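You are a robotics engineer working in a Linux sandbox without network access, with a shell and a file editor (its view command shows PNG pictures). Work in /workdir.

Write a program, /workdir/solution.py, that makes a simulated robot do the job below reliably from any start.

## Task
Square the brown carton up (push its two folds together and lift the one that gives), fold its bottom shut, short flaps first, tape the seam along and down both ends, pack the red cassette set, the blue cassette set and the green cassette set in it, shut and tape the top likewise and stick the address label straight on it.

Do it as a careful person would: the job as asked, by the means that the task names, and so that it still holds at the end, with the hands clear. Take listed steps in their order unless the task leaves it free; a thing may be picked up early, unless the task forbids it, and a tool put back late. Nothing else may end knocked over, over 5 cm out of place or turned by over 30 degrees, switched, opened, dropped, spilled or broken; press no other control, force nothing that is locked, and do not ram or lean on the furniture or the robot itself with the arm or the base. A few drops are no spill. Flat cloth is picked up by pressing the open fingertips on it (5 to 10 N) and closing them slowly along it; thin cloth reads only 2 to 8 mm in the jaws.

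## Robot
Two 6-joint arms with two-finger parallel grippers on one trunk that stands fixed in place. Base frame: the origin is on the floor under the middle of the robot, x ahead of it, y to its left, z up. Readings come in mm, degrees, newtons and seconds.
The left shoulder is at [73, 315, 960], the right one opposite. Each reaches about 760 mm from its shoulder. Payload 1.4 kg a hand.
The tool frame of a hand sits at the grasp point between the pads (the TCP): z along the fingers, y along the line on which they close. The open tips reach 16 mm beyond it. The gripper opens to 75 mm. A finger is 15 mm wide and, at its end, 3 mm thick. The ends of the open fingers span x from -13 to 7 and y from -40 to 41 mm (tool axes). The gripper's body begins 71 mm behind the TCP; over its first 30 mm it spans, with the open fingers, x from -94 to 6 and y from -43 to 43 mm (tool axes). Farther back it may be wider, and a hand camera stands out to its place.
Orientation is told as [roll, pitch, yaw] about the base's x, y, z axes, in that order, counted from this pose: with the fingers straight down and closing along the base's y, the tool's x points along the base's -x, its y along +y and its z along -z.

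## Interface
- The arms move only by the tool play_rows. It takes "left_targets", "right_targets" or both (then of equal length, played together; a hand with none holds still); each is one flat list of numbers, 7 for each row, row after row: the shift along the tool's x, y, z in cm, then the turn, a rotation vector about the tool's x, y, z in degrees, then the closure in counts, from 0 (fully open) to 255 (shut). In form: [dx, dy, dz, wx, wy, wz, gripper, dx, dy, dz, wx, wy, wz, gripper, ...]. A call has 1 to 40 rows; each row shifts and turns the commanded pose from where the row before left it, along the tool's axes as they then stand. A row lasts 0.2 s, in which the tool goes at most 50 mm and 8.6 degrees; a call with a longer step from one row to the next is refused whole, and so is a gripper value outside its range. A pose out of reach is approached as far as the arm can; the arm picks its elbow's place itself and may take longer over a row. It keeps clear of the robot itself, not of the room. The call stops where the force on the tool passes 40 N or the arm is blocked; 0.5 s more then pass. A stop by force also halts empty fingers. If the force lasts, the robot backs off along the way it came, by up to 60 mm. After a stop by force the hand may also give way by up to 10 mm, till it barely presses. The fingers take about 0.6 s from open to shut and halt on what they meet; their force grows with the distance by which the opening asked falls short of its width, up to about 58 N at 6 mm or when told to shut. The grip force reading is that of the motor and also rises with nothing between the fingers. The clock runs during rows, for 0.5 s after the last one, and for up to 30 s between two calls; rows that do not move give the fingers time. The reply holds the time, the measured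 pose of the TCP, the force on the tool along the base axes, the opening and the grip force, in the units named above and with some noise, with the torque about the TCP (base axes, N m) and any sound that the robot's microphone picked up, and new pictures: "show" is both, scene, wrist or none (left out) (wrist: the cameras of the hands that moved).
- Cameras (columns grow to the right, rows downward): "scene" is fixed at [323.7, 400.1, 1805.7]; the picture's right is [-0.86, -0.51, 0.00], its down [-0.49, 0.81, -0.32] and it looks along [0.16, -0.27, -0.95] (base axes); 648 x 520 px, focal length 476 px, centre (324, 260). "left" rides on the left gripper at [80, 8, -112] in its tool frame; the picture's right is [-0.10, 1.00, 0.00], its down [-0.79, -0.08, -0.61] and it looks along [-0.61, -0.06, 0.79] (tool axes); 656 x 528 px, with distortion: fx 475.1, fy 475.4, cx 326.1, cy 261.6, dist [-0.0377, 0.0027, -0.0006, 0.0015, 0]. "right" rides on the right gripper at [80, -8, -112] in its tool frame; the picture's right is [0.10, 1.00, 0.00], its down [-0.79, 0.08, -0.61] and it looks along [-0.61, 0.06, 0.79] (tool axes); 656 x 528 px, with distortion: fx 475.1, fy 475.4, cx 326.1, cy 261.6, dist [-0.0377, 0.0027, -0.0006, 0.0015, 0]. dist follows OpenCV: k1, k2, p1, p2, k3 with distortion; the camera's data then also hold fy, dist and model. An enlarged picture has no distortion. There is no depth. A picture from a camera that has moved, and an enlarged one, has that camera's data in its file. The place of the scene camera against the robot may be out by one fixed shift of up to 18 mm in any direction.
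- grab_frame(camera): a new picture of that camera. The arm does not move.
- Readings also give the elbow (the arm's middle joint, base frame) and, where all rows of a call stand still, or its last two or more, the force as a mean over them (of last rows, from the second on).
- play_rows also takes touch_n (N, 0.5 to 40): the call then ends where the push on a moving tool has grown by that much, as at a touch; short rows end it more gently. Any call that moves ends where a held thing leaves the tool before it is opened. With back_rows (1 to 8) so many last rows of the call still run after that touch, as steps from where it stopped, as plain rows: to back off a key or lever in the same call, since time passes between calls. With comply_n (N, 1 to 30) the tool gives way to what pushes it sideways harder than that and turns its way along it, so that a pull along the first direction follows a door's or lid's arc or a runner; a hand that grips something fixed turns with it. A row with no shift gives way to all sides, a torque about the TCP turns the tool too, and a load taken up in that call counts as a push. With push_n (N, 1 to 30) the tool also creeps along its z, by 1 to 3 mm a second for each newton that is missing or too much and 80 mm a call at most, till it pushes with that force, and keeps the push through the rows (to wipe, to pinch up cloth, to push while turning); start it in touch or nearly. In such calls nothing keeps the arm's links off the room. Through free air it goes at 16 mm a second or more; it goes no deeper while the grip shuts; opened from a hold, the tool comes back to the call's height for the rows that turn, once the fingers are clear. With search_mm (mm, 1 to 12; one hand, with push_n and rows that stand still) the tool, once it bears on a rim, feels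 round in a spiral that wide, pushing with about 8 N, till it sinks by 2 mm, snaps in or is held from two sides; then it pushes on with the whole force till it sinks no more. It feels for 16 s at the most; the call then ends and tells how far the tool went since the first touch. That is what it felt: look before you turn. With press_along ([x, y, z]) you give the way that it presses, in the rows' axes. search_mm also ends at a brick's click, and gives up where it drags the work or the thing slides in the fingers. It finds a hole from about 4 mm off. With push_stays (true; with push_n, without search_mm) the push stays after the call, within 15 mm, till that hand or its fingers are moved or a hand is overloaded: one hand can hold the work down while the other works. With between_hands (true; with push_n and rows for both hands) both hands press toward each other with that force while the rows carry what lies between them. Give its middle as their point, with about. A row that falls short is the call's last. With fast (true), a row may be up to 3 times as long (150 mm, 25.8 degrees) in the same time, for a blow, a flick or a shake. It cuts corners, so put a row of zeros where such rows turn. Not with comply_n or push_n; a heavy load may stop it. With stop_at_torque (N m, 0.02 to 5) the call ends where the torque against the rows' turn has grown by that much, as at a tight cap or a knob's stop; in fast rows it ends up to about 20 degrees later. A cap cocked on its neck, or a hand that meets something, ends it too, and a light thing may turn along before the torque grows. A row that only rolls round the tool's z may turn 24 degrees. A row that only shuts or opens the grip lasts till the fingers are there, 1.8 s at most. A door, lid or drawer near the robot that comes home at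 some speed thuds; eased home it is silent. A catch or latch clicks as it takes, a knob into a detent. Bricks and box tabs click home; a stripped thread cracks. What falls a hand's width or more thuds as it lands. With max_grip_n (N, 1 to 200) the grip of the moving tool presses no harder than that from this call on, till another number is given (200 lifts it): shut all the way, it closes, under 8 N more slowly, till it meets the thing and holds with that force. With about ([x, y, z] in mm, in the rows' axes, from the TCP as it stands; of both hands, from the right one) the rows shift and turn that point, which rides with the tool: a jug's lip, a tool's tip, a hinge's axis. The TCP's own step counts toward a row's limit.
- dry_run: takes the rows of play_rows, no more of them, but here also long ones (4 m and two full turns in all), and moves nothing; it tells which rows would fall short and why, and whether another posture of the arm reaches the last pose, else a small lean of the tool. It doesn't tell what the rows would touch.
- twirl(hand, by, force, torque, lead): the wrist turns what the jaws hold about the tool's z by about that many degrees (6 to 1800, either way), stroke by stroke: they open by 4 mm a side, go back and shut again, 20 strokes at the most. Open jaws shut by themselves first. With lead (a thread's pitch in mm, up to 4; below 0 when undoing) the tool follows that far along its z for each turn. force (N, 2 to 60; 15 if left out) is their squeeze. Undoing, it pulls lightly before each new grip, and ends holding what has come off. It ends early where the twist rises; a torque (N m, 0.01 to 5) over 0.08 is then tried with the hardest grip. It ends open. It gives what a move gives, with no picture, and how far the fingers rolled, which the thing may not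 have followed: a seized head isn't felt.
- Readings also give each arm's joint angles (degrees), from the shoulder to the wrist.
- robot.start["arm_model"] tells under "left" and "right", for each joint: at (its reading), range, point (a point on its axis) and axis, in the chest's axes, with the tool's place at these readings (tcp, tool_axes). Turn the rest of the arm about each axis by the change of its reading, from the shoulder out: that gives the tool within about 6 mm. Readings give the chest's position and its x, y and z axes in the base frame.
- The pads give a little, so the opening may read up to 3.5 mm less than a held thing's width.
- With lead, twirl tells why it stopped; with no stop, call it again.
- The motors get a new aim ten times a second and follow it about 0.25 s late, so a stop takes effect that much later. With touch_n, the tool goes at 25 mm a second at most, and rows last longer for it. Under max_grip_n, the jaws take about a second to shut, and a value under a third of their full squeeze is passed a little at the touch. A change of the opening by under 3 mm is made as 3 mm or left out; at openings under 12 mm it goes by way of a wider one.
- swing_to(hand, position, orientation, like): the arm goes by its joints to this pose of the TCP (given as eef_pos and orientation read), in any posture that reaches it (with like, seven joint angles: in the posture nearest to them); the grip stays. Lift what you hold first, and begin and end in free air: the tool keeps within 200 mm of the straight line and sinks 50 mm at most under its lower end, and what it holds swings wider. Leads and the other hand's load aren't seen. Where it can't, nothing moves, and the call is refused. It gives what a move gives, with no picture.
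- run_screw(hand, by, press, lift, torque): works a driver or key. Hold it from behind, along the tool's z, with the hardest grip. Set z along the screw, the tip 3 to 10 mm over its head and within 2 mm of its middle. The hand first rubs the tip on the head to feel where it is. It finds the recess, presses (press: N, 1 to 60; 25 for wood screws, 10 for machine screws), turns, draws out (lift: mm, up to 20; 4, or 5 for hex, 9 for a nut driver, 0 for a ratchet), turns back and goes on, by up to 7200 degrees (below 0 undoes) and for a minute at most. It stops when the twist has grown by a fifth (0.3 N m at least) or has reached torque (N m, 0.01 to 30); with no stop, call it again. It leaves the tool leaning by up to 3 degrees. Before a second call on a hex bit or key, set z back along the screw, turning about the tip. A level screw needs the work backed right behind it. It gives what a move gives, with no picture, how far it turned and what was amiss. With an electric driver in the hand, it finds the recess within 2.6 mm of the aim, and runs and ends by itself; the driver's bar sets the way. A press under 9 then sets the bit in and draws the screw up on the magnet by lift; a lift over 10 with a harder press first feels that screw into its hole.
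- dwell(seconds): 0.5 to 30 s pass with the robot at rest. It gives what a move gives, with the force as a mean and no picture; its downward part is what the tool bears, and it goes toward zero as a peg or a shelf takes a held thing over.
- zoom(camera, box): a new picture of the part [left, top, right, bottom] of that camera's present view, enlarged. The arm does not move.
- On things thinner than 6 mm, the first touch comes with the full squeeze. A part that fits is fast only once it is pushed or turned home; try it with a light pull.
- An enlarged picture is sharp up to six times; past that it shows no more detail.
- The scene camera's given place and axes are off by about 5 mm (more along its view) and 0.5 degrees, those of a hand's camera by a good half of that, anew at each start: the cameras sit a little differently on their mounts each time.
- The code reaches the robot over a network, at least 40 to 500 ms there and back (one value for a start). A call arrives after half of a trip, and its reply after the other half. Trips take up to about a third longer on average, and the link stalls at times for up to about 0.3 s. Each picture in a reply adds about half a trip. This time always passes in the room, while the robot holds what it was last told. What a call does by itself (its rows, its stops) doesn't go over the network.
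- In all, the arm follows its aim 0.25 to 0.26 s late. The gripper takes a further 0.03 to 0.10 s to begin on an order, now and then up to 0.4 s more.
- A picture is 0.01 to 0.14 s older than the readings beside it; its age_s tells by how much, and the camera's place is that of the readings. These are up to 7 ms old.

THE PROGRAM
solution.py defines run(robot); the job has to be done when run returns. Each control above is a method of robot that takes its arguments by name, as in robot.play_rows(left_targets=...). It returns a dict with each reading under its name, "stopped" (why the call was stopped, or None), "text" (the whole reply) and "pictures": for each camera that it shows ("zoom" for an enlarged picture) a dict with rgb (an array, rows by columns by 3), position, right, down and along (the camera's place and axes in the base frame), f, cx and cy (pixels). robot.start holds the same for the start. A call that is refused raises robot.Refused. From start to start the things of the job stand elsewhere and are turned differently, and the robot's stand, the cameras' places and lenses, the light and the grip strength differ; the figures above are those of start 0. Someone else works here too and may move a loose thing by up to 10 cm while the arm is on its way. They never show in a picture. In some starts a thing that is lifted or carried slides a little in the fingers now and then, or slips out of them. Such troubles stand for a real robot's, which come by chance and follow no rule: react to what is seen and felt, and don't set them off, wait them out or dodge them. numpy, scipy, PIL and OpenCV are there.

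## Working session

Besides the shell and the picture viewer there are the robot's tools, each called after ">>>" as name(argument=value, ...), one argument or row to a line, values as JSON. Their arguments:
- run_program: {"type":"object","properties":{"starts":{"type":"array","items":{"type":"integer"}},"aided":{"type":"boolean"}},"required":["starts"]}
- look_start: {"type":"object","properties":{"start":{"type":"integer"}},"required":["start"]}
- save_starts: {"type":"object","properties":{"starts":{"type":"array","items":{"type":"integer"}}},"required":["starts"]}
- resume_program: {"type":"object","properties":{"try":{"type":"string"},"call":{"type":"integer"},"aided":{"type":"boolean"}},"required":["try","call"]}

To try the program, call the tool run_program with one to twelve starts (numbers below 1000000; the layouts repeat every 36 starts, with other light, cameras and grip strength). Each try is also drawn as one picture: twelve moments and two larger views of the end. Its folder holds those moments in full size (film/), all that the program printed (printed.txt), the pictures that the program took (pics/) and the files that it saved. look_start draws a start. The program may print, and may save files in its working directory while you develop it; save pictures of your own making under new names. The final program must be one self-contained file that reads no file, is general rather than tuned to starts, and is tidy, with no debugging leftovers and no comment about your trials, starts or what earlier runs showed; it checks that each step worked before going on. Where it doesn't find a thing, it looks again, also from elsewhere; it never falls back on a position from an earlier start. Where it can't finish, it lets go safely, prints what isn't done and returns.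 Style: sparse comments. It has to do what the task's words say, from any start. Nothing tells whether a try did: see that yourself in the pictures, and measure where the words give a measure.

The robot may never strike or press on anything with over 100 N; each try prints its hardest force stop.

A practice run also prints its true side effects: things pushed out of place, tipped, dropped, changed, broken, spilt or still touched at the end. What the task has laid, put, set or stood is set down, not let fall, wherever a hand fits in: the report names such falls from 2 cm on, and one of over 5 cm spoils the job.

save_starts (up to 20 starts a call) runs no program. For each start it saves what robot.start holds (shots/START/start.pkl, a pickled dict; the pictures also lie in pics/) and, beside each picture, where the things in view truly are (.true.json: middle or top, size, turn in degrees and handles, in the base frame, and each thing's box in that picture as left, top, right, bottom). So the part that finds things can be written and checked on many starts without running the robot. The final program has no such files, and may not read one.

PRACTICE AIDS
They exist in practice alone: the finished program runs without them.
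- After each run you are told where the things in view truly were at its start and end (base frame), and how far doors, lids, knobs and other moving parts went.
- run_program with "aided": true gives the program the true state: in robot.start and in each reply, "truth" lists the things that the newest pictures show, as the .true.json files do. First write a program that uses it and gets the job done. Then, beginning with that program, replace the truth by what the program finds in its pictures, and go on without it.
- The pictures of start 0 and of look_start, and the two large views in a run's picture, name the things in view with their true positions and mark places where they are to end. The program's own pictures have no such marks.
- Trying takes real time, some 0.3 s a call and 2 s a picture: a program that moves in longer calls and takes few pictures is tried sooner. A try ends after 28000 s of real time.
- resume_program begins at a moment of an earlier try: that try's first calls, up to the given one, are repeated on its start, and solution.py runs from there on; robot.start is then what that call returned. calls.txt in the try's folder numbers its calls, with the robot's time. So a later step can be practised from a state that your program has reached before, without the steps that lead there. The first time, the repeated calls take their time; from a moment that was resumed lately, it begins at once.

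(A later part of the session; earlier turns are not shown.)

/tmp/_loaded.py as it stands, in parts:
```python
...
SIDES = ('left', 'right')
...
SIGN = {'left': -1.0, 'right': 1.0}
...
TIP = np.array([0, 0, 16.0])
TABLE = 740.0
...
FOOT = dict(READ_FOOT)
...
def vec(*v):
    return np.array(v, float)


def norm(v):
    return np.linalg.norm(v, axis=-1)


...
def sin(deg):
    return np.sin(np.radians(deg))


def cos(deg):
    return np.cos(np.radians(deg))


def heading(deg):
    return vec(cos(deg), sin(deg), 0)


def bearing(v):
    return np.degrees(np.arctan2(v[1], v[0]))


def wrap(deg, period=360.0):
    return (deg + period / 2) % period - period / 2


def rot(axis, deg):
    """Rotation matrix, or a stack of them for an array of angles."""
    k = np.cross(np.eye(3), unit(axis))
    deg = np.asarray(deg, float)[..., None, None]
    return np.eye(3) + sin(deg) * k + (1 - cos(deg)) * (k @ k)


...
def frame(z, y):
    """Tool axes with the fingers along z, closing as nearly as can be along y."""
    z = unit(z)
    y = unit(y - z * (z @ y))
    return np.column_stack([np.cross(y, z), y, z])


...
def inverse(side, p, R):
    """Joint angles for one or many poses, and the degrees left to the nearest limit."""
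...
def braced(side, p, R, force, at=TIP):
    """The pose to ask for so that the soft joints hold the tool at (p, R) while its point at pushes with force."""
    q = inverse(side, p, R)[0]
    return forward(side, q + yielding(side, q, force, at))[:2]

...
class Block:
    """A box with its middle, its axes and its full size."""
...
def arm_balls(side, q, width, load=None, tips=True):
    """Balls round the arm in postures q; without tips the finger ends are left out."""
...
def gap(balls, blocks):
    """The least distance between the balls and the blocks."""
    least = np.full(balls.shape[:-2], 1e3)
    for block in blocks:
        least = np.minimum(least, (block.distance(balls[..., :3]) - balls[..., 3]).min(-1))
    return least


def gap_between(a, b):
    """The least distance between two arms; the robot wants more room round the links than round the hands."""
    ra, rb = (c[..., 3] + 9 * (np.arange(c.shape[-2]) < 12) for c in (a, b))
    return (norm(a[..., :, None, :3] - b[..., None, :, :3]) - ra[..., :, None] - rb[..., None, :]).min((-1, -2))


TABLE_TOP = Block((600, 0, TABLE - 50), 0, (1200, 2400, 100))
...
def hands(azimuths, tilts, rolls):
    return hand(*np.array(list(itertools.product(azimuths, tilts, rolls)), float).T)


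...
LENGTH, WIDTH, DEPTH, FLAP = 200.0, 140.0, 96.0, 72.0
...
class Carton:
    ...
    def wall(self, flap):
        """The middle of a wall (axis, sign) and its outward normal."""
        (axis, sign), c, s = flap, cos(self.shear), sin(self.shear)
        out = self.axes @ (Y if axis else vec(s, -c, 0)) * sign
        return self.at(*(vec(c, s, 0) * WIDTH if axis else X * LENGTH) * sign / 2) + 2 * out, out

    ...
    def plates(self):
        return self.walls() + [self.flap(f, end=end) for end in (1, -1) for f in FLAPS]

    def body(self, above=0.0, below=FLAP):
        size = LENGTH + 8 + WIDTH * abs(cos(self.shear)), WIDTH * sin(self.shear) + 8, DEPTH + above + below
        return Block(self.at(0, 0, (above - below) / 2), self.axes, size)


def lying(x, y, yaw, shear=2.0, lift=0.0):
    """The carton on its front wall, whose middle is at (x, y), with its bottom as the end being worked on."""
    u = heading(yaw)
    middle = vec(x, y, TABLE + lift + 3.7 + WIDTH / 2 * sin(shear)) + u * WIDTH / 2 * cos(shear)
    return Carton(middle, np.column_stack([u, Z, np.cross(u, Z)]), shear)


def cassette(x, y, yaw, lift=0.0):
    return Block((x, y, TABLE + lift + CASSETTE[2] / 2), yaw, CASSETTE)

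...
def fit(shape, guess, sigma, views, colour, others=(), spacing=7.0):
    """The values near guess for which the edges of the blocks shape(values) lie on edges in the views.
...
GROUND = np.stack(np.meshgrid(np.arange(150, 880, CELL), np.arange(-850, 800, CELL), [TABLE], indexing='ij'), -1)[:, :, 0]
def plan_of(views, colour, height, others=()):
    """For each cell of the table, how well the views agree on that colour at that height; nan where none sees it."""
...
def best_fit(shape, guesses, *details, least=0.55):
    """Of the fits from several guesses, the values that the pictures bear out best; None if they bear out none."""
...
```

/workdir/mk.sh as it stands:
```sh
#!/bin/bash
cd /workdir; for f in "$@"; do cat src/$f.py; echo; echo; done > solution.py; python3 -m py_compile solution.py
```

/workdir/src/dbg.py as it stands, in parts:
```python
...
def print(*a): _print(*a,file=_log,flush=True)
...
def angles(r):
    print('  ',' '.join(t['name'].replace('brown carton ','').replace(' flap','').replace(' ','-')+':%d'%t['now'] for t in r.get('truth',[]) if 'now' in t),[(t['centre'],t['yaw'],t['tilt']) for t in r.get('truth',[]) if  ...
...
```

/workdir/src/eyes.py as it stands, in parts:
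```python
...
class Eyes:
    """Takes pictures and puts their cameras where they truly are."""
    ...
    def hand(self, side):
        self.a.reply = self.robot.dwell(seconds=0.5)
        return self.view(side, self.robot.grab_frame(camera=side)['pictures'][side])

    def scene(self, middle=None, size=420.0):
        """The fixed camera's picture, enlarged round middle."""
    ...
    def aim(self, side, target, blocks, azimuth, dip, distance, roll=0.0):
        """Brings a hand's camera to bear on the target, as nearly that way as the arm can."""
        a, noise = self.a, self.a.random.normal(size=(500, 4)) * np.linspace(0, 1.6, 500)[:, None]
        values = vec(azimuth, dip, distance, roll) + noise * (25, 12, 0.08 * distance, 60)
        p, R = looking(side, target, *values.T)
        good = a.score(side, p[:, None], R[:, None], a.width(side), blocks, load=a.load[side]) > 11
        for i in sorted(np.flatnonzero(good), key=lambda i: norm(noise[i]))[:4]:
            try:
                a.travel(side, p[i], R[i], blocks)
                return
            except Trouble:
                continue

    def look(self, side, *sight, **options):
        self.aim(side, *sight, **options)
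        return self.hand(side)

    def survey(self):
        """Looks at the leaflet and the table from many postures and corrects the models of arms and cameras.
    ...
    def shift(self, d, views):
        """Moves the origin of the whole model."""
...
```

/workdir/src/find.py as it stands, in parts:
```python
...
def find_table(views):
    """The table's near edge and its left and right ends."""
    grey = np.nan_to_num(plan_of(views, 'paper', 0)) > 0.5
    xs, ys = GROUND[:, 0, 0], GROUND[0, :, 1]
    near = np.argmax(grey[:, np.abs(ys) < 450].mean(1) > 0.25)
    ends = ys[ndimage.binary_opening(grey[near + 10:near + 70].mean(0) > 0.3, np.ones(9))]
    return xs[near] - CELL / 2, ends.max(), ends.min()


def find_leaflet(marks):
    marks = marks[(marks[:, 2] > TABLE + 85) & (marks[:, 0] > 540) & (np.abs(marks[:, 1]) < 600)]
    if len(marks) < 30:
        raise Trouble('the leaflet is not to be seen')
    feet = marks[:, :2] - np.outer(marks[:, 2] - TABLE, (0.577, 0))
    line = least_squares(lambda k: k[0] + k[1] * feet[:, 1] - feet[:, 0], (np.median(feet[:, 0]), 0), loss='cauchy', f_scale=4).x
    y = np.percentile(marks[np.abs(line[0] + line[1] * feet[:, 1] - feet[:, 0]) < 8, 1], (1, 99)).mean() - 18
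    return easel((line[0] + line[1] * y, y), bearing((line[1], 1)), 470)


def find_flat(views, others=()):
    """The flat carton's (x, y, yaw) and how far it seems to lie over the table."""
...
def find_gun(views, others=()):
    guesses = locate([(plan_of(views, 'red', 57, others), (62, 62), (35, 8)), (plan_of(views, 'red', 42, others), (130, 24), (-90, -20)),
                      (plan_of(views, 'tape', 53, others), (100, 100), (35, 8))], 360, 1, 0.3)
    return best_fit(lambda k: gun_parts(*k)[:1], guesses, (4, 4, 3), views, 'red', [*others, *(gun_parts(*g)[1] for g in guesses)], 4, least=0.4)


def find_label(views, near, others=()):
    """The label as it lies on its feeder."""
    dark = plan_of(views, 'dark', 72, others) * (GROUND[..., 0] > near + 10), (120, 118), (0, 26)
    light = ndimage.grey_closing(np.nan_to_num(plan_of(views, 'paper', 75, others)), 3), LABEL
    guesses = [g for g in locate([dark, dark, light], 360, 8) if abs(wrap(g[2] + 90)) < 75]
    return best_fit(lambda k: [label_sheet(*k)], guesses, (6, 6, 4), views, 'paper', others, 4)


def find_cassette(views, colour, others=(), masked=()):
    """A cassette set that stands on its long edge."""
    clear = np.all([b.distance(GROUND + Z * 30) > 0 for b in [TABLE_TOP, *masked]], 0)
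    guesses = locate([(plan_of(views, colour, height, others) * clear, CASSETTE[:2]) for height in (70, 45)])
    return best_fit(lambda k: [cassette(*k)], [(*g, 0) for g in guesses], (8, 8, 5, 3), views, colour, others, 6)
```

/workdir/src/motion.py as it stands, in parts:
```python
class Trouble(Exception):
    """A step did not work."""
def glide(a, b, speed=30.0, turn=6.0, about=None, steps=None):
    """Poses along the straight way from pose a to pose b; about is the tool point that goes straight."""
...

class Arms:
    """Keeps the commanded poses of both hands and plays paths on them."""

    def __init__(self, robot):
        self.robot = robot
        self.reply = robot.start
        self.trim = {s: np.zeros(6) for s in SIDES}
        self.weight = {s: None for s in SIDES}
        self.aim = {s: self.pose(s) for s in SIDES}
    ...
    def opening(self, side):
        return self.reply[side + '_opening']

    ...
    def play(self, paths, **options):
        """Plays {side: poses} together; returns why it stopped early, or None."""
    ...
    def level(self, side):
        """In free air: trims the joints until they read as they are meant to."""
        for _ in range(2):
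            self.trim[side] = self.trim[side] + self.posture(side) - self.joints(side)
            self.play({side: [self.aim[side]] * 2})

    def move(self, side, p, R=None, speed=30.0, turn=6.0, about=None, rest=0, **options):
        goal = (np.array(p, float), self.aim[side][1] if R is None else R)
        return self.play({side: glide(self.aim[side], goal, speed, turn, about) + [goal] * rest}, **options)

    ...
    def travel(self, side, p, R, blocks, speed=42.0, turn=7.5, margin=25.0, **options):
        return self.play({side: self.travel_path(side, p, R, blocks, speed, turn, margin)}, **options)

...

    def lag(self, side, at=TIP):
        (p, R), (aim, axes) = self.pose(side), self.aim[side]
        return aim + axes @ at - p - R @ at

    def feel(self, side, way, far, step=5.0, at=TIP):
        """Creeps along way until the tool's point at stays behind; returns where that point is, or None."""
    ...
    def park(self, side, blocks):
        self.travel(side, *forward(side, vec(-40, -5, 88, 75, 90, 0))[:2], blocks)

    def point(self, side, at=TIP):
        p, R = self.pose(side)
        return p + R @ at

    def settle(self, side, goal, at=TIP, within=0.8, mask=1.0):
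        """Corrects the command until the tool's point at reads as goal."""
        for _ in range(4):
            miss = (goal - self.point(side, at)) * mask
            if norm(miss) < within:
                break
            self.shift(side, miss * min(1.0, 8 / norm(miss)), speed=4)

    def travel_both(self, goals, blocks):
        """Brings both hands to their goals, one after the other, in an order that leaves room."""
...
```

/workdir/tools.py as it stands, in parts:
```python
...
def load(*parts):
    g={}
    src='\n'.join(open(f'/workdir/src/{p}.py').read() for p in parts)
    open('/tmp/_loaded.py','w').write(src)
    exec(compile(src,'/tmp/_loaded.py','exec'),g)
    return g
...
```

View /tmp/m.png

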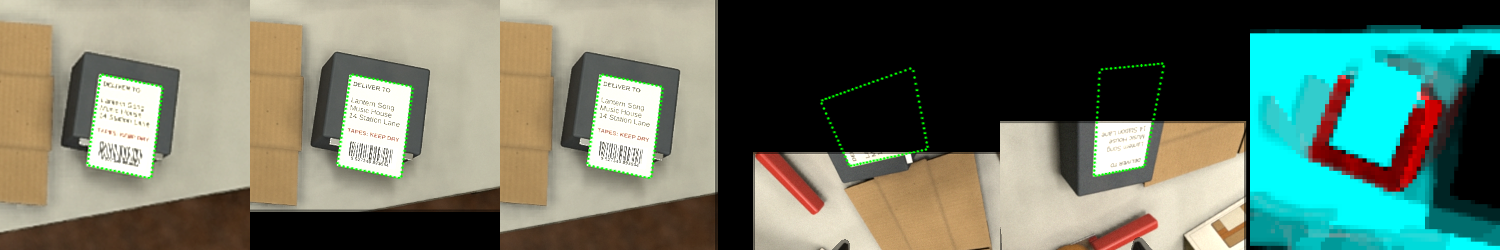

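```bash
cd /workdir; python3 - <<'E'
s=open('src/find.py').read()
s=s.replace('''def find_label(views, near, others=()):
    """The label as it lies on its feeder."""
    dark = plan_of(views, 'dark', 72, others) * (GROUND[..., 0] > near + 10), (120, 118), (0, 26)''','''def find_label(views, table, others=()):
    """The label as it lies on its feeder."""
    dark = plan_of(views, 'dark', 72, others) * (inside(table, GROUND, (10, 70)) > 0), (120, 118), (0, 26)''')
s=s.replace('''def find_leaflet(''','''def inside(table, points, margin=(0, 0)):
    """How far the points lie within the table's edges, less a margin at its near edge and at its ends."""
    near, left, right = table
    return np.minimum(points[..., 0] - near - margin[0], np.minimum(left - points[..., 1], points[..., 1] - right) - margin[1])


def find_leaflet(''')
s=s.replace("    ends = ys[ndimage.binary_opening(grey[near + 10:near + 70].mean(0) > 0.3, np.ones(9))]","    ends = ys[ndimage.binary_opening(grey[near + 10:near + 70].mean(0) > 0.5, np.ones(15))]")
open('src/find.py','w').write(s)
s=open('src/eyes.py').read()
s=s.replace("""        good = a.score(side, p[:, None], R[:, None], a.width(side), blocks, load=a.load[side]) > 11
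        for i in sorted(np.flatnonzero(good), key=lambda i: norm(noise[i]))[:4]:
""","""        good = np.flatnonzero(a.score(side, p[:, None], R[:, None], a.width(side), blocks, load=a.load[side]) > 11)
        sight = Block((self.whole.p + target) / 2, frame(target - self.whole.p, X), (150, 150, norm(target - self.whole.p)))
        hides = gap(arm_balls(side, inverse(side, p[good], R[good])[0], 0), [sight]) < 0
        for i in good[np.argsort(norm(noise[good]) + 0.8 * hides)][:4]:
""")
open('src/eyes.py','w').write(s)
s=open('src/motion.py').read()
s=s.replace('''class Arms:''','''def repeated(Rs, count):
    return np.repeat(Rs[:, None], count, 1)


class Arms:''')
s=s.replace('''    def lag(self, side, at=TIP):''','''    def pair(self, plans, widths=(0, 0), count=30):
        """Of each hand's (scores, positions, axes), the best two paths on which the arms stay apart, and their score."""
        tops = [np.argsort(-plans[s][0])[:count] for s in SIDES]
        left, right = (arm_balls(s, inverse(s, *(x[top, ::-max(1, x.shape[1] // 5)] for x in plans[s][1:]))[0], width)
                       for s, top, width in zip(SIDES, tops, widths))
        apart = np.array([gap_between(balls, right).min(-1) for balls in left])
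        scores = [plans[s][0][top] for s, top in zip(SIDES, tops)]
        total = np.minimum(np.minimum.outer(*scores), (apart - 6) / 2)
        best = np.unravel_index(np.argmax(total + 0.05 * np.add.outer(*scores)), total.shape)
        return total[best], {s: (plans[s][1][top[i]], plans[s][2][top[i]]) for s, top, i in zip(SIDES, tops, best)}

    def lag(self, side, at=TIP):''')
open('src/motion.py','w').write(s)
E
cat > src/bench.py <<'E'
ORDER = ('red', 'blue', 'green')
SIGHTS = ((0, 50, 430), (25, 68, 520), (-25, 38, 480), (0, 78, 600))


class Bench:
    """The robot and what it knows of the things on the table."""

    def __init__(self, robot):
        self.a = Arms(robot)
        self.e = Eyes(self.a)
        self.things = {}
        self.table = self.box = self.gun = self.label = self.spot = None

    def blocks(self, *without):
        return [TABLE_TOP] + [block for name, block in self.things.items() if name not in without]

    def solids(self, *without):
        """What may stand between a camera and a thing."""
        return [Block(b.middle, b.axes, b.size * 0.85) for b in self.blocks(*without)[1:]]

    def set_box(self, box, above=FLAP, below=FLAP):
        self.box, self.things['carton'] = box, box.body(above, below)

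    def set_gun(self, pose):
        self.gun, self.things['gun'] = pose, Block((*pose[:2], TABLE + 29), pose[2], (310, 128, 58))

    def set_label(self, pose):
        middle = vec(*pose[:2], TABLE + 38) + 14 * heading(pose[2] + 90)
        self.label, self.things['feeder'] = pose, Block(middle, pose[2], (122, 144, 76))

    def views(self, target, sides=SIDES, sight=SIGHTS[0], size=420.0):
        turn, dip, distance = sight
        for side in sides:
            self.e.aim(side, target, self.blocks(), bearing(target - FOOT[side]) + (10 + turn) * SIGN[side], dip, distance)
        return [self.e.hand(side) for side in sides] + [self.e.scene(target, size)]

    def search(self, name, find, target, sides=SIDES):
        """Looks toward the target from one place after another until find makes the thing out."""
        for turn, sight in enumerate(SIGHTS):
            found = find(self.views(target, sides, sight, 420 + 150 * turn))
            if found is not None:
                return found
        raise Trouble(f'the {name} is not to be seen')

    def take_stock(self):
        views, marks = self.e.survey()
        self.table, self.things['leaflet'] = find_table(views), find_leaflet(marks)
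        behind, room = self.solids(), Block((600, 0, TABLE), 0, (1200, 2400, 190))

        def found(name, find):
            for x, y in ((350, 300), (350, -300), (550, 450), (550, -450), (450, 0), (450, 0)):
                pose = find()
                if pose is not None:
                    return pose
                side = 'left' if y >= 0 else 'right'
                views.append(self.e.look(side, vec(x, y, TABLE), self.blocks() + [room], 0, 75, 560))
            raise Trouble(f'the {name} is not to be seen')

        flat = found('carton', lambda: find_flat(views, behind))
        self.set_gun(found('tape gun', lambda: find_gun(views, behind)))
        sets = [found(f'{c} cassette set', lambda: find_cassette(views, c, behind, self.blocks())) for c in ORDER]
        self.e.shift(-Z * np.mean([flat[3], np.median(sets, 0)[3] - 1]), views)
        self.set_box(lying(*flat[:3]))
        self.set_label(found('label', lambda: find_label(views, self.table, behind)))
        self.things.update({c: cassette(*pose[:3]) for c, pose in zip(ORDER, sets)})
E
cat > src/carry.py <<'E'
def cassette_grips(shifts=(0,)):
    """The tool's poses in a cassette set's frame."""
    grips = list(itertools.product(shifts, (0, -12, 12, -25, 25), (1, -1)))
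    return (np.array([vec(shift, 0, 26) for shift, _, _ in grips]),
            np.array([frame(vec(sin(tilt), 0, -cos(tilt)), Y * flip) for _, tilt, flip in grips]))


def from_above(thing, grips, heights):
    ps = thing.middle + grips[0] @ thing.axes.T
    return ps[:, None] + np.outer(heights, Z), repeated(thing.axes @ grips[1], len(heights))


def cassette_again(b, colour, views):
    """Where a cassette set stands now, first sought where it stood."""
    old, others = b.things[colour], b.solids(colour)
    guess = *old.middle[:2], bearing(old.axes[:, 0]), 0
    pose = best_fit(lambda k: [cassette(*k)], [guess], (5, 5, 4, 1), views, colour, others, 6, least=0.65)
    return find_cassette(views, colour, others, [b.things['gun'], b.things['leaflet']]) if pose is None else pose


def pick_cassette(b, colour, goals, obstacles, shifts):
    """Grips a cassette set so that it can be set down at one of the goals; returns that goal and the grip."""
    a, grips = b.a, cassette_grips(shifts)
    awkward = 6 * np.abs(grips[1][:, 0, 2]) + np.abs(grips[0][:, 0]) / 6
    putting = np.array([a.score('left', *from_above(g, grips, (0, 30, 70, 125)), 46, obstacles, other=False) for g in goals])
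    for _ in range(5):
        thing, around = b.things[colour], b.blocks(colour)
        taking = a.score('left', *from_above(thing, grips, (0, 30, 70)), 62, around, other=False)
        table = np.minimum(np.minimum(taking, putting), 9) * 3 - awkward - 0.1 * np.arange(len(goals))[:, None]
        g, k = np.unravel_index(np.argmax(table), table.shape)
        print('pick', colour, g, grips[0][k], grips[1][k][:, 2], taking[k], putting[g, k])
        if min(taking[k], putting[g, k]) < -2:
            raise Trouble(f'the {colour} cassette set is out of reach')
        grip = grips[0][k], grips[1][k]
        p, R = thing.middle + thing.axes @ grip[0], thing.axes @ grip[1]
        a.closure['left'] = counts(62)
        a.reach('left', p + Z * 70, R, b.blocks())
        pose = cassette_again(b, colour, [b.e.hand('left'), b.e.scene(thing.middle, 380)])
        if pose is None:
            pose = b.search(f'{colour} cassette set', lambda views: cassette_again(b, colour, views), thing.middle, ['left'])
            b.things[colour] = cassette(*pose[:3])
            continue
        now = b.things[colour] = cassette(*pose[:2], bearing(thing.axes[:, 0]) + wrap(pose[2] - bearing(thing.axes[:, 0]), 180))
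        if norm(now.middle - thing.middle) > 12 or now.axes[:, 0] @ thing.axes[:, 0] < cos(10):
            continue
        p, R = now.middle + now.axes @ grip[0], now.axes @ grip[1]
        a.move('left', p + Z * 40, R)
        if not a.move('left', p, speed=12) and 30 < a.grip('left', 0, max_grip_n=35) < 42:
            centres = (np.array(list(itertools.product((-40, 0, 40), (0,), (-18, 18)))) - grip[0]) @ grip[1]
            a.hold('left', np.column_stack([centres, np.full(6, 24)]), 1.7, -grip[0] @ grip[1])
            return goals[g], grip
        a.grip('left', 62)
        a.move('left', p + Z * 70, R)
    raise Trouble(f'the {colour} cassette set could not be gripped')


def stage(b, colour, zones):
    """Sets a cassette set down outside the zones."""
    a, old = b.a, b.things[colour]
    places = [cassette(x, y, yaw) for x in np.arange(b.table[0] + 50, 660, 25) for y in np.arange(50, 700, 25) for yaw in range(0, 360, 45)]
    outlines = np.array([outline(p) for p in places])
    free = ((gap(outlines, zones) > 0) & (gap(outlines, b.blocks(colour)[1:]) > 48) & (inside(b.table, outlines, (25, 40)).min(-1) > 0)
            & (np.abs(norm(outlines.mean(1)[:, :2] - FOOT['left'][:2]) - 385) < 105))
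    places = sorted((p for p, ok in zip(places, free) if ok), key=lambda p: norm(p.middle - old.middle) - 30 * p.axes[0] @ old.axes[0])
    if not places:
        raise Trouble(f'there is no room for the {colour} cassette set')
    for _ in range(4):
        goal, grip = pick_cassette(b, colour, places[:25], b.blocks(colour), (0,))
        p, R = goal.middle + goal.axes @ grip[0], goal.axes @ grip[1]
        if not (a.shift('left', Z * 30) or a.travel('left', p + Z * 30, R, b.blocks(colour)) or a.opening('left') < 25):
            a.move('left', p - Z, speed=6)
            b.things[colour] = goal
        else:
            b.things[colour] = cassette(*a.point('left')[:2], bearing(a.pose('left')[1][:, 0]))
        a.hold('left', None)
        a.grip('left', 60)
        a.shift('left', Z * 70)
        if b.things[colour] is goal:
            return
        b.things[colour] = cassette(*b.search(f'{colour} cassette set', lambda v: cassette_again(b, colour, v), b.things[colour].middle, ['left'])[:3])
    raise Trouble(f'the {colour} cassette set keeps slipping')
E
cat > src/flat.py <<'E'
def flat_point(pose, along, across, height=0.0):
    """A point by its distance from the flat carton's left fold, from the middle of its walls and from the table."""
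    local = np.stack(np.broadcast_arrays(np.subtract(along, 100), across, height), -1)
    return vec(*pose[:2], TABLE) + local @ rot(Z, pose[2]).T


def flat_pose(box):
    return vec(*(box.wall((1, -1))[0][:2]), bearing(box.axes[:, 0]))


def lifting(pose, across, angles, level=0.0):
    """Where a fingertip bears on the right wall as that turns up through these angles."""
    radius = np.interp(angles, (2, 30, 90), (133, 124, 110))
    return flat_point(pose, 200 + radius * cos(angles) + 4 * sin(angles), across, level - 1 + radius * sin(angles) - 4 * cos(angles))


LIFT = np.r_[np.arange(4, 41, 3), np.arange(45, 146, 5)]


def opening_plan(a, pose, blocks):
    """The left hand on the lowest flap's ledge and the right hand lifting the right fold: score and paths."""
    yaw, part = pose[2], np.clip((LIFT - 40) / 60, 0, 1)
    ways = np.array(list(itertools.product((-25, 0), (-30, -10, -50, 10), (70, -90), (-20, -45), (0, -50), (40, 55))), float).T[..., None]
    across, azimuth, roll, last_azimuth, twist, last_tilt = ways
    Rs = hand(yaw + 180 + azimuth + (last_azimuth - azimuth) * part, 45 + (last_tilt - 45) * part, roll + twist * part)
    ps = lifting(pose, across, LIFT) - Rs @ TIP
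    near = flat_point(pose, 365, across, (6, 40)) - Rs[:, :2] @ TIP
    score = a.score('right', np.hstack([near, ps[:, 3::6]]), np.hstack([Rs[:, :2], Rs[:, 3::6]]), 0, blocks[1:], blocks[:1], other=False)
    plans = {'right': (np.minimum(score, 10) - np.abs(azimuth[:, 0] + 30) / 25 - (roll[:, 0] < 0), ps, Rs)}
    Rs = repeated(hands([yaw + 90], [42], (90, -90)), len(LIFT))
    ps = flat_point(pose, 115, -118, 4) - Rs @ TIP
    upright = repeated(hands([yaw + 90], [22], (90, -90)), 1)
    score = a.score('left', np.hstack([ps[:, :1], flat_point(pose, 115, -135, 4) - upright @ TIP]),
                    np.hstack([Rs[:, :1], upright]), 0, blocks[1:], blocks[:1], other=False)
    plans['left'] = score, ps, Rs
    return a.pair(plans, count=12)


def swept(pose):
    """The room that the flat carton takes at a pose and while it is opened there."""
    return [Block(flat_point(pose, 130, 0, 40), pose[2], (430, 250, 80)), Block(flat_point(pose, 115, -160, 40), pose[2], (200, 120, 80))]


def opening_place(b):
    """The pose at which the flat carton is best opened and stood up."""
    now, fixed = flat_pose(b.box), b.blocks('carton', *ORDER)
    poses = [now] + [vec(x, y, yaw) for x in range(420, 541, 30) for y in range(-60, 301, 30) for yaw in (-90, -75, -105, -60, -120)]
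    cost = lambda p: norm(p[:2] - (465, 70)) / 60 + abs(p[2] + 90) / 15 + (p is not now) * (2 + norm(p - now) / 150)
    best = -np.inf, now
    for pose in sorted(poses, key=cost):
        margin = 0 if pose is now else 14
        if gap(outline(swept(pose)[0]), fixed[1:]) < margin + 5 or inside(b.table, flat_point(pose, (0, 115, 340), (-100, -145, -100))).min() < margin:
            continue
        score = opening_plan(b.a, pose, fixed)[0]
        if score > best[0]:
            score = min(score, standing_plan(b.a, lying(*pose, 82), b.spot, fixed)[0])
            best = max(best, (score, pose), key=lambda option: option[0])
        if score > 5 + margin / 7:
            break
    return best[1]


def slide_track(b, goal, blocks):
    """Poses along which the flat carton can slide to the goal."""
    now, random = flat_pose(b.box), np.random.default_rng(0)
    goal = vec(*goal[:2], now[2] + wrap(goal[2] - now[2]))
    rim = outline(Block((70, 0, TABLE + 10), 0, (340, 240, 0)), 25)[:, :3]

    def clear(poses):
        points = np.pad(poses[:, None, :2], ((0, 0), (0, 0), (0, 1))) + rim @ np.swapaxes(rot(Z, poses[:, 2]), 1, 2)
        return np.minimum(gap(np.pad(points, ((0, 0), (0, 0), (0, 1))), blocks), inside(b.table, points.mean(1), (100, 150)))

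    ends, options = clear(np.array([now, goal])), []
    for attempt in range(300):
        between = now + (goal - now) * random.uniform(0.2, 0.8, 3) + random.normal(0, (40, 70, 8)) if attempt else (now + goal) / 2
        legs = [np.linspace(p, q, int(max(norm(q[:2] - p[:2]) / 12, abs(q[2] - p[2]) / 3)) + 2) for p, q in ((now, between), (between, goal))]
        track = np.concatenate([legs[0], legs[1][1:]])
        need = np.minimum(22, (ends + 1.5 * np.abs(np.arange(len(track))[:, None] - (0, len(track) - 1))).min(1))
        options.append((len(track) + 5 * max(0, (need - clear(track)).max() - 1), attempt, track))
    return min(options)[2]


def slide(b, track):
    """Presses on the flat carton with both hands and moves it along the track."""
    a, plans, turn = b.a, {}, -track[len(track) // 2, 2]
    for side in SIDES:
        Rs = repeated(hands(range(-90, 91, 30), (8, 25, 42), range(-90, 91, 45)), len(track))
        points = [np.clip(170 * heading(turn - 90 * SIGN[side] + d), (-140, -95, 0), (140, 95, 0)) * f for d in (0, -30, 30) for f in (1, 0.7)]
        tips = np.array([[flat_point(pose, 170 + x, y, 11) for pose in track] for x, y, _ in points])
        ps, Rs = (tips[:, None] - Rs @ TIP).reshape(-1, len(track), 3), np.tile(Rs, (len(points), 1, 1, 1))
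        step = -max(1, len(track) // 3)
        score = np.minimum(a.score(side, ps[:, ::step], Rs[:, ::step], 0, b.blocks('carton'), other=False), 7)
        on_table = np.repeat(inside(b.table, tips).min(1) > 20, len(ps) // len(points))
        plans[side] = score - 20 * ~on_table - 4 * Rs[:, 0, 2, 2] + np.repeat(norm(points) / 60, len(ps) // len(points)), ps, Rs
    score, plans = a.pair(plans, count=60)
    print('slide', score, track[0], track[-1])
    a.closure = dict.fromkeys(SIDES, 255)
    a.travel_both({s: (ps[0] + Z * 25, Rs[0]) for s, (ps, Rs) in plans.items()}, b.blocks())
    if carton_moved(b):
        return
    paths = {}
    for side, (ps, Rs) in plans.items():
        a.shift(side, -Z * 12)
        touch = a.feel(side, -Z, 30)
        drop = Z * (touch - ps[0] - Rs[0] @ TIP)[2] if touch is not None else 0
        paths[side] = [braced(side, p + drop, R, -Z * 8) for p, R in zip(ps, Rs)]
        a.move(side, *paths[side][0], speed=5)
    a.play({s: path + path[-1:] for s, path in paths.items()})
    a.play({s: glide(a.aim[s], (ps[-1] + Z * 45, Rs[-1]), 12) for s, (ps, Rs) in plans.items()})
    b.set_box(lying(*track[-1]))


def flat_again(b, views):
    others = b.solids('carton')
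    pose = best_fit(lambda k: lying(*k).plates(), [flat_pose(b.box)], (12, 12, 4), views, 'card', others, 10, least=0.7)
    return find_flat(views, others) if pose is None else pose


def carton_moved(b):
    """With the hands about to touch the flat carton: whether it is no longer where it was seen."""
    views, pose = [b.e.hand(s) for s in SIDES] + [b.e.scene(b.box.middle, 520)], flat_pose(b.box)
    now, support, length = fit(lambda k: lying(*k).plates(), pose, (4, 4, 1.5), views, 'card', b.solids('carton'), 10)
    print('moved?', now - pose, support, length)
    if length > 100 and (support < 0.6 or norm(now - pose) > 8):
        b.a.play({s: glide(b.a.aim[s], (b.a.aim[s][0] + Z * 40, b.a.aim[s][1])) for s in SIDES})
        return True
    return False


def bring_carton(b):
    """Clears the cassette sets away and slides the flat carton to where it can be opened."""
    for _ in range(7):
        b.set_box(lying(*b.search('carton', lambda views: flat_again(b, views), b.box.middle)[:3]))
        goal = opening_place(b)
        track = slide_track(b, goal, b.blocks('carton', *ORDER)[1:])
        zones = swept(goal) + [Block(flat_point(p, 170, 0, 40), p[2], (385, 285, 80)) for p in track[1:]]
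        zones += [Block(b.spot.middle, yaw, (600, 250, 400)) for yaw in (0, 45, 90, 135)]
        in_way = sorted((c for c in ORDER if gap(outline(b.things[c]), zones) < -12), key=lambda c: -b.things[c].middle[1])
        print('bring', flat_pose(b.box), goal, len(track), in_way)
        if in_way:
            b.a.park('right', b.blocks())
        for colour in in_way:
            stage(b, colour, zones)
        if norm(track[-1] - track[0]) > 1:
            slide(b, track[np.abs(track[:, 2] - track[0, 2]) <= 62])
        elif not in_way:
            return
    raise Trouble('the carton does not get to where it can be opened')


def lift_fold(b):
    """Holds the lowest flap down by its ledge, pushes the right fold toward the left one and lifts it well past square."""
    a, pose = b.a, flat_pose(b.box)
    score, plans = opening_plan(a, pose, b.blocks('carton'))
    lean, (ps, Rs) = plans['left'][1][0], plans['right']
    inward, upright = heading(pose[2] + 90), rot(heading(pose[2]), -20) @ lean
    across = (ps[0] + Rs[0] @ TIP - flat_point(pose, 0, 0)) @ inward
    print('open', score, across, Rs[0][:, 2], Rs[-1][:, 2], upright[:, 2])
    a.closure = dict.fromkeys(SIDES, 255)
    a.travel_both({'left': (flat_point(pose, 115, -135, 35) - upright @ TIP, upright),
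                   'right': (flat_point(pose, 365, across, 35) - Rs[0] @ TIP, Rs[0])}, b.blocks())
    if carton_moved(b):
        return False
    levels = {}
    for side in SIDES:
        a.level(side)
        a.shift(side, -Z * 20, speed=15)
        touch = a.feel(side, -Z, 32, step=4)
        if touch is None:
            raise Trouble('the table is not where it was seen')
        levels[side] = touch[2] - TABLE
        a.move(side, touch + Z * 7 - a.aim[side][1] @ TIP, speed=6)
    print('levels', levels)
    for offset in (-135, -124):
        ledge = flat_point(pose, 115, offset, levels['left'] + 7.5)
        a.move('left', ledge - upright @ TIP, speed=6)
        a.settle('left', ledge, mask=Z if offset < -130 else 1)
    a.shift('left', inward * 12, speed=4)
    print('at ledge', (a.point('left') - flat_point(pose, 115, 0)) @ rot(Z, pose[2]))
    a.feel('left', -Z, 15, step=3)
    tip = a.point('left')
    print('on ledge', (tip - flat_point(pose, 115, 0)) @ rot(Z, pose[2]))
    a.move('left', *braced('left', tip + Z * 2 - upright @ TIP, upright, -Z * 7), speed=4)
    a.move('left', *braced('left', tip + Z * 2 - lean @ TIP, lean, -Z * 12), turn=3, about=TIP)
    low = flat_point(pose, 352, across, levels['right'] + 1)
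    a.move('right', low - Rs[0] @ TIP, speed=6)
    a.settle('right', low)
    trim = a.lag('right') + Z * (levels['right'] + 1)
    a.shift('right', heading(pose[2]) * -20, speed=5)
    print('under', (a.point('right') - flat_point(pose, 0, 0)) @ rot(Z, pose[2]), (a.point('left') - flat_point(pose, 115, 0)) @ rot(Z, pose[2]))
    path = [(p + trim * w, R) for p, R, w in zip(ps, Rs, np.linspace(1, 0, len(ps)))]
    a.play({'right': path[:13]}); spy(b, 'lifted')
    a.play({'right': path[13:] + path[-1:] * 10}); spy(b, 'over')
    a.play({'right': [(p, Rs[-1]) for p in lifting(pose, across, np.arange(138, 59, -8)) - Rs[-1] @ TIP]})
    a.play({'left': glide(a.aim['left'], (tip + Z * 8 - inward * 6 - lean @ TIP, lean), 4)})
    a.play({'left': glide(a.aim['left'], (tip + Z * 40 - inward * 40 - lean @ TIP, lean)),
            'right': glide(a.aim['right'], (a.aim['right'][0] + Z * 40 + heading(pose[2]) * 30, Rs[-1]))})
    return True


def open_carton(b):
    """Opens the flat carton into a tube that lies on its front wall."""
    for _ in range(4):
        bring_carton(b)
        pose = flat_pose(b.box)
        if not lift_fold(b):
            continue
        b.things['carton'] = Block(flat_point(pose, 130, 0, 75), pose[2], (280, 250, 150))
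        shape, guesses = lambda k: lying(*k).plates(), [(*pose, shear) for shear in (82, 65, 45, 20, 2)]
        found = b.search('carton', lambda v: best_fit(shape, guesses, (8, 8, 4, 7), v, 'card', b.solids('carton'), 10), lying(*pose, 82).middle)
        print('opened', found); spy(b, 'opened')
        b.set_box(lying(*found))
        if found[3] > 50:
            return
    raise Trouble('the carton does not open')
E
```

```text
(no output)
```

```bash
cd /workdir; ls; wc -l src/*.py; cat mk2.sh
```

```text
__pycache__
c0.py
c1.py
c10.py
c11.py
c2.py
c3.py
c4.py
c5.py
c6.py
c7.py
c8.py
c9.py
cal1.py
cal13.pkl
cal2.pkl
cal24.pkl
cal7.pkl
crop.py
d1.py
d2.py
d3.py
d4.py
dry.pkl
ex.py
fake.py
flex.pkl
g1.py
g2.py
g3.py
k1.py
l1.py
last.sh
lay.py
lays.py
log.sh
log.txt
mk.sh
mk2.sh
mont.py
pics
res.py
runs
shots
show.py
solution.py
src
src_ctx5
start0
t1.py
t2.py
t3.py
t4.py
t5.py
t6.py
tab.py
tools.py
top.py
    65 src/bench.py
    63 src/box.py
   102 src/calib.py
    57 src/cam.py
    81 src/carry.py
   149 src/dbg.py
   119 src/eyes.py
    76 src/find.py
   215 src/flat.py
   157 src/kin.py
   263 src/motion.py
     1 src/res.py
   133 src/see.py
    94 src/shut.py
    82 src/space.py
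   228 src/steps.py
    24 src/tape.py
    11 src/x0.py
    30 src/x1.py
     5 src/x10.py
    16 src/x2.py
    23 src/x3.py
    16 src/x4.py
    37 src/x5.py
    50 src/x6.py
    30 src/x7.py
    20 src/x8.py
    22 src/x9.py
    31 src/x_basic.py
  2200 total
#!/bin/bash
cd /workdir; ./mk.sh kin space cam calib box see motion eyes steps shut tape dbg "$@"
```

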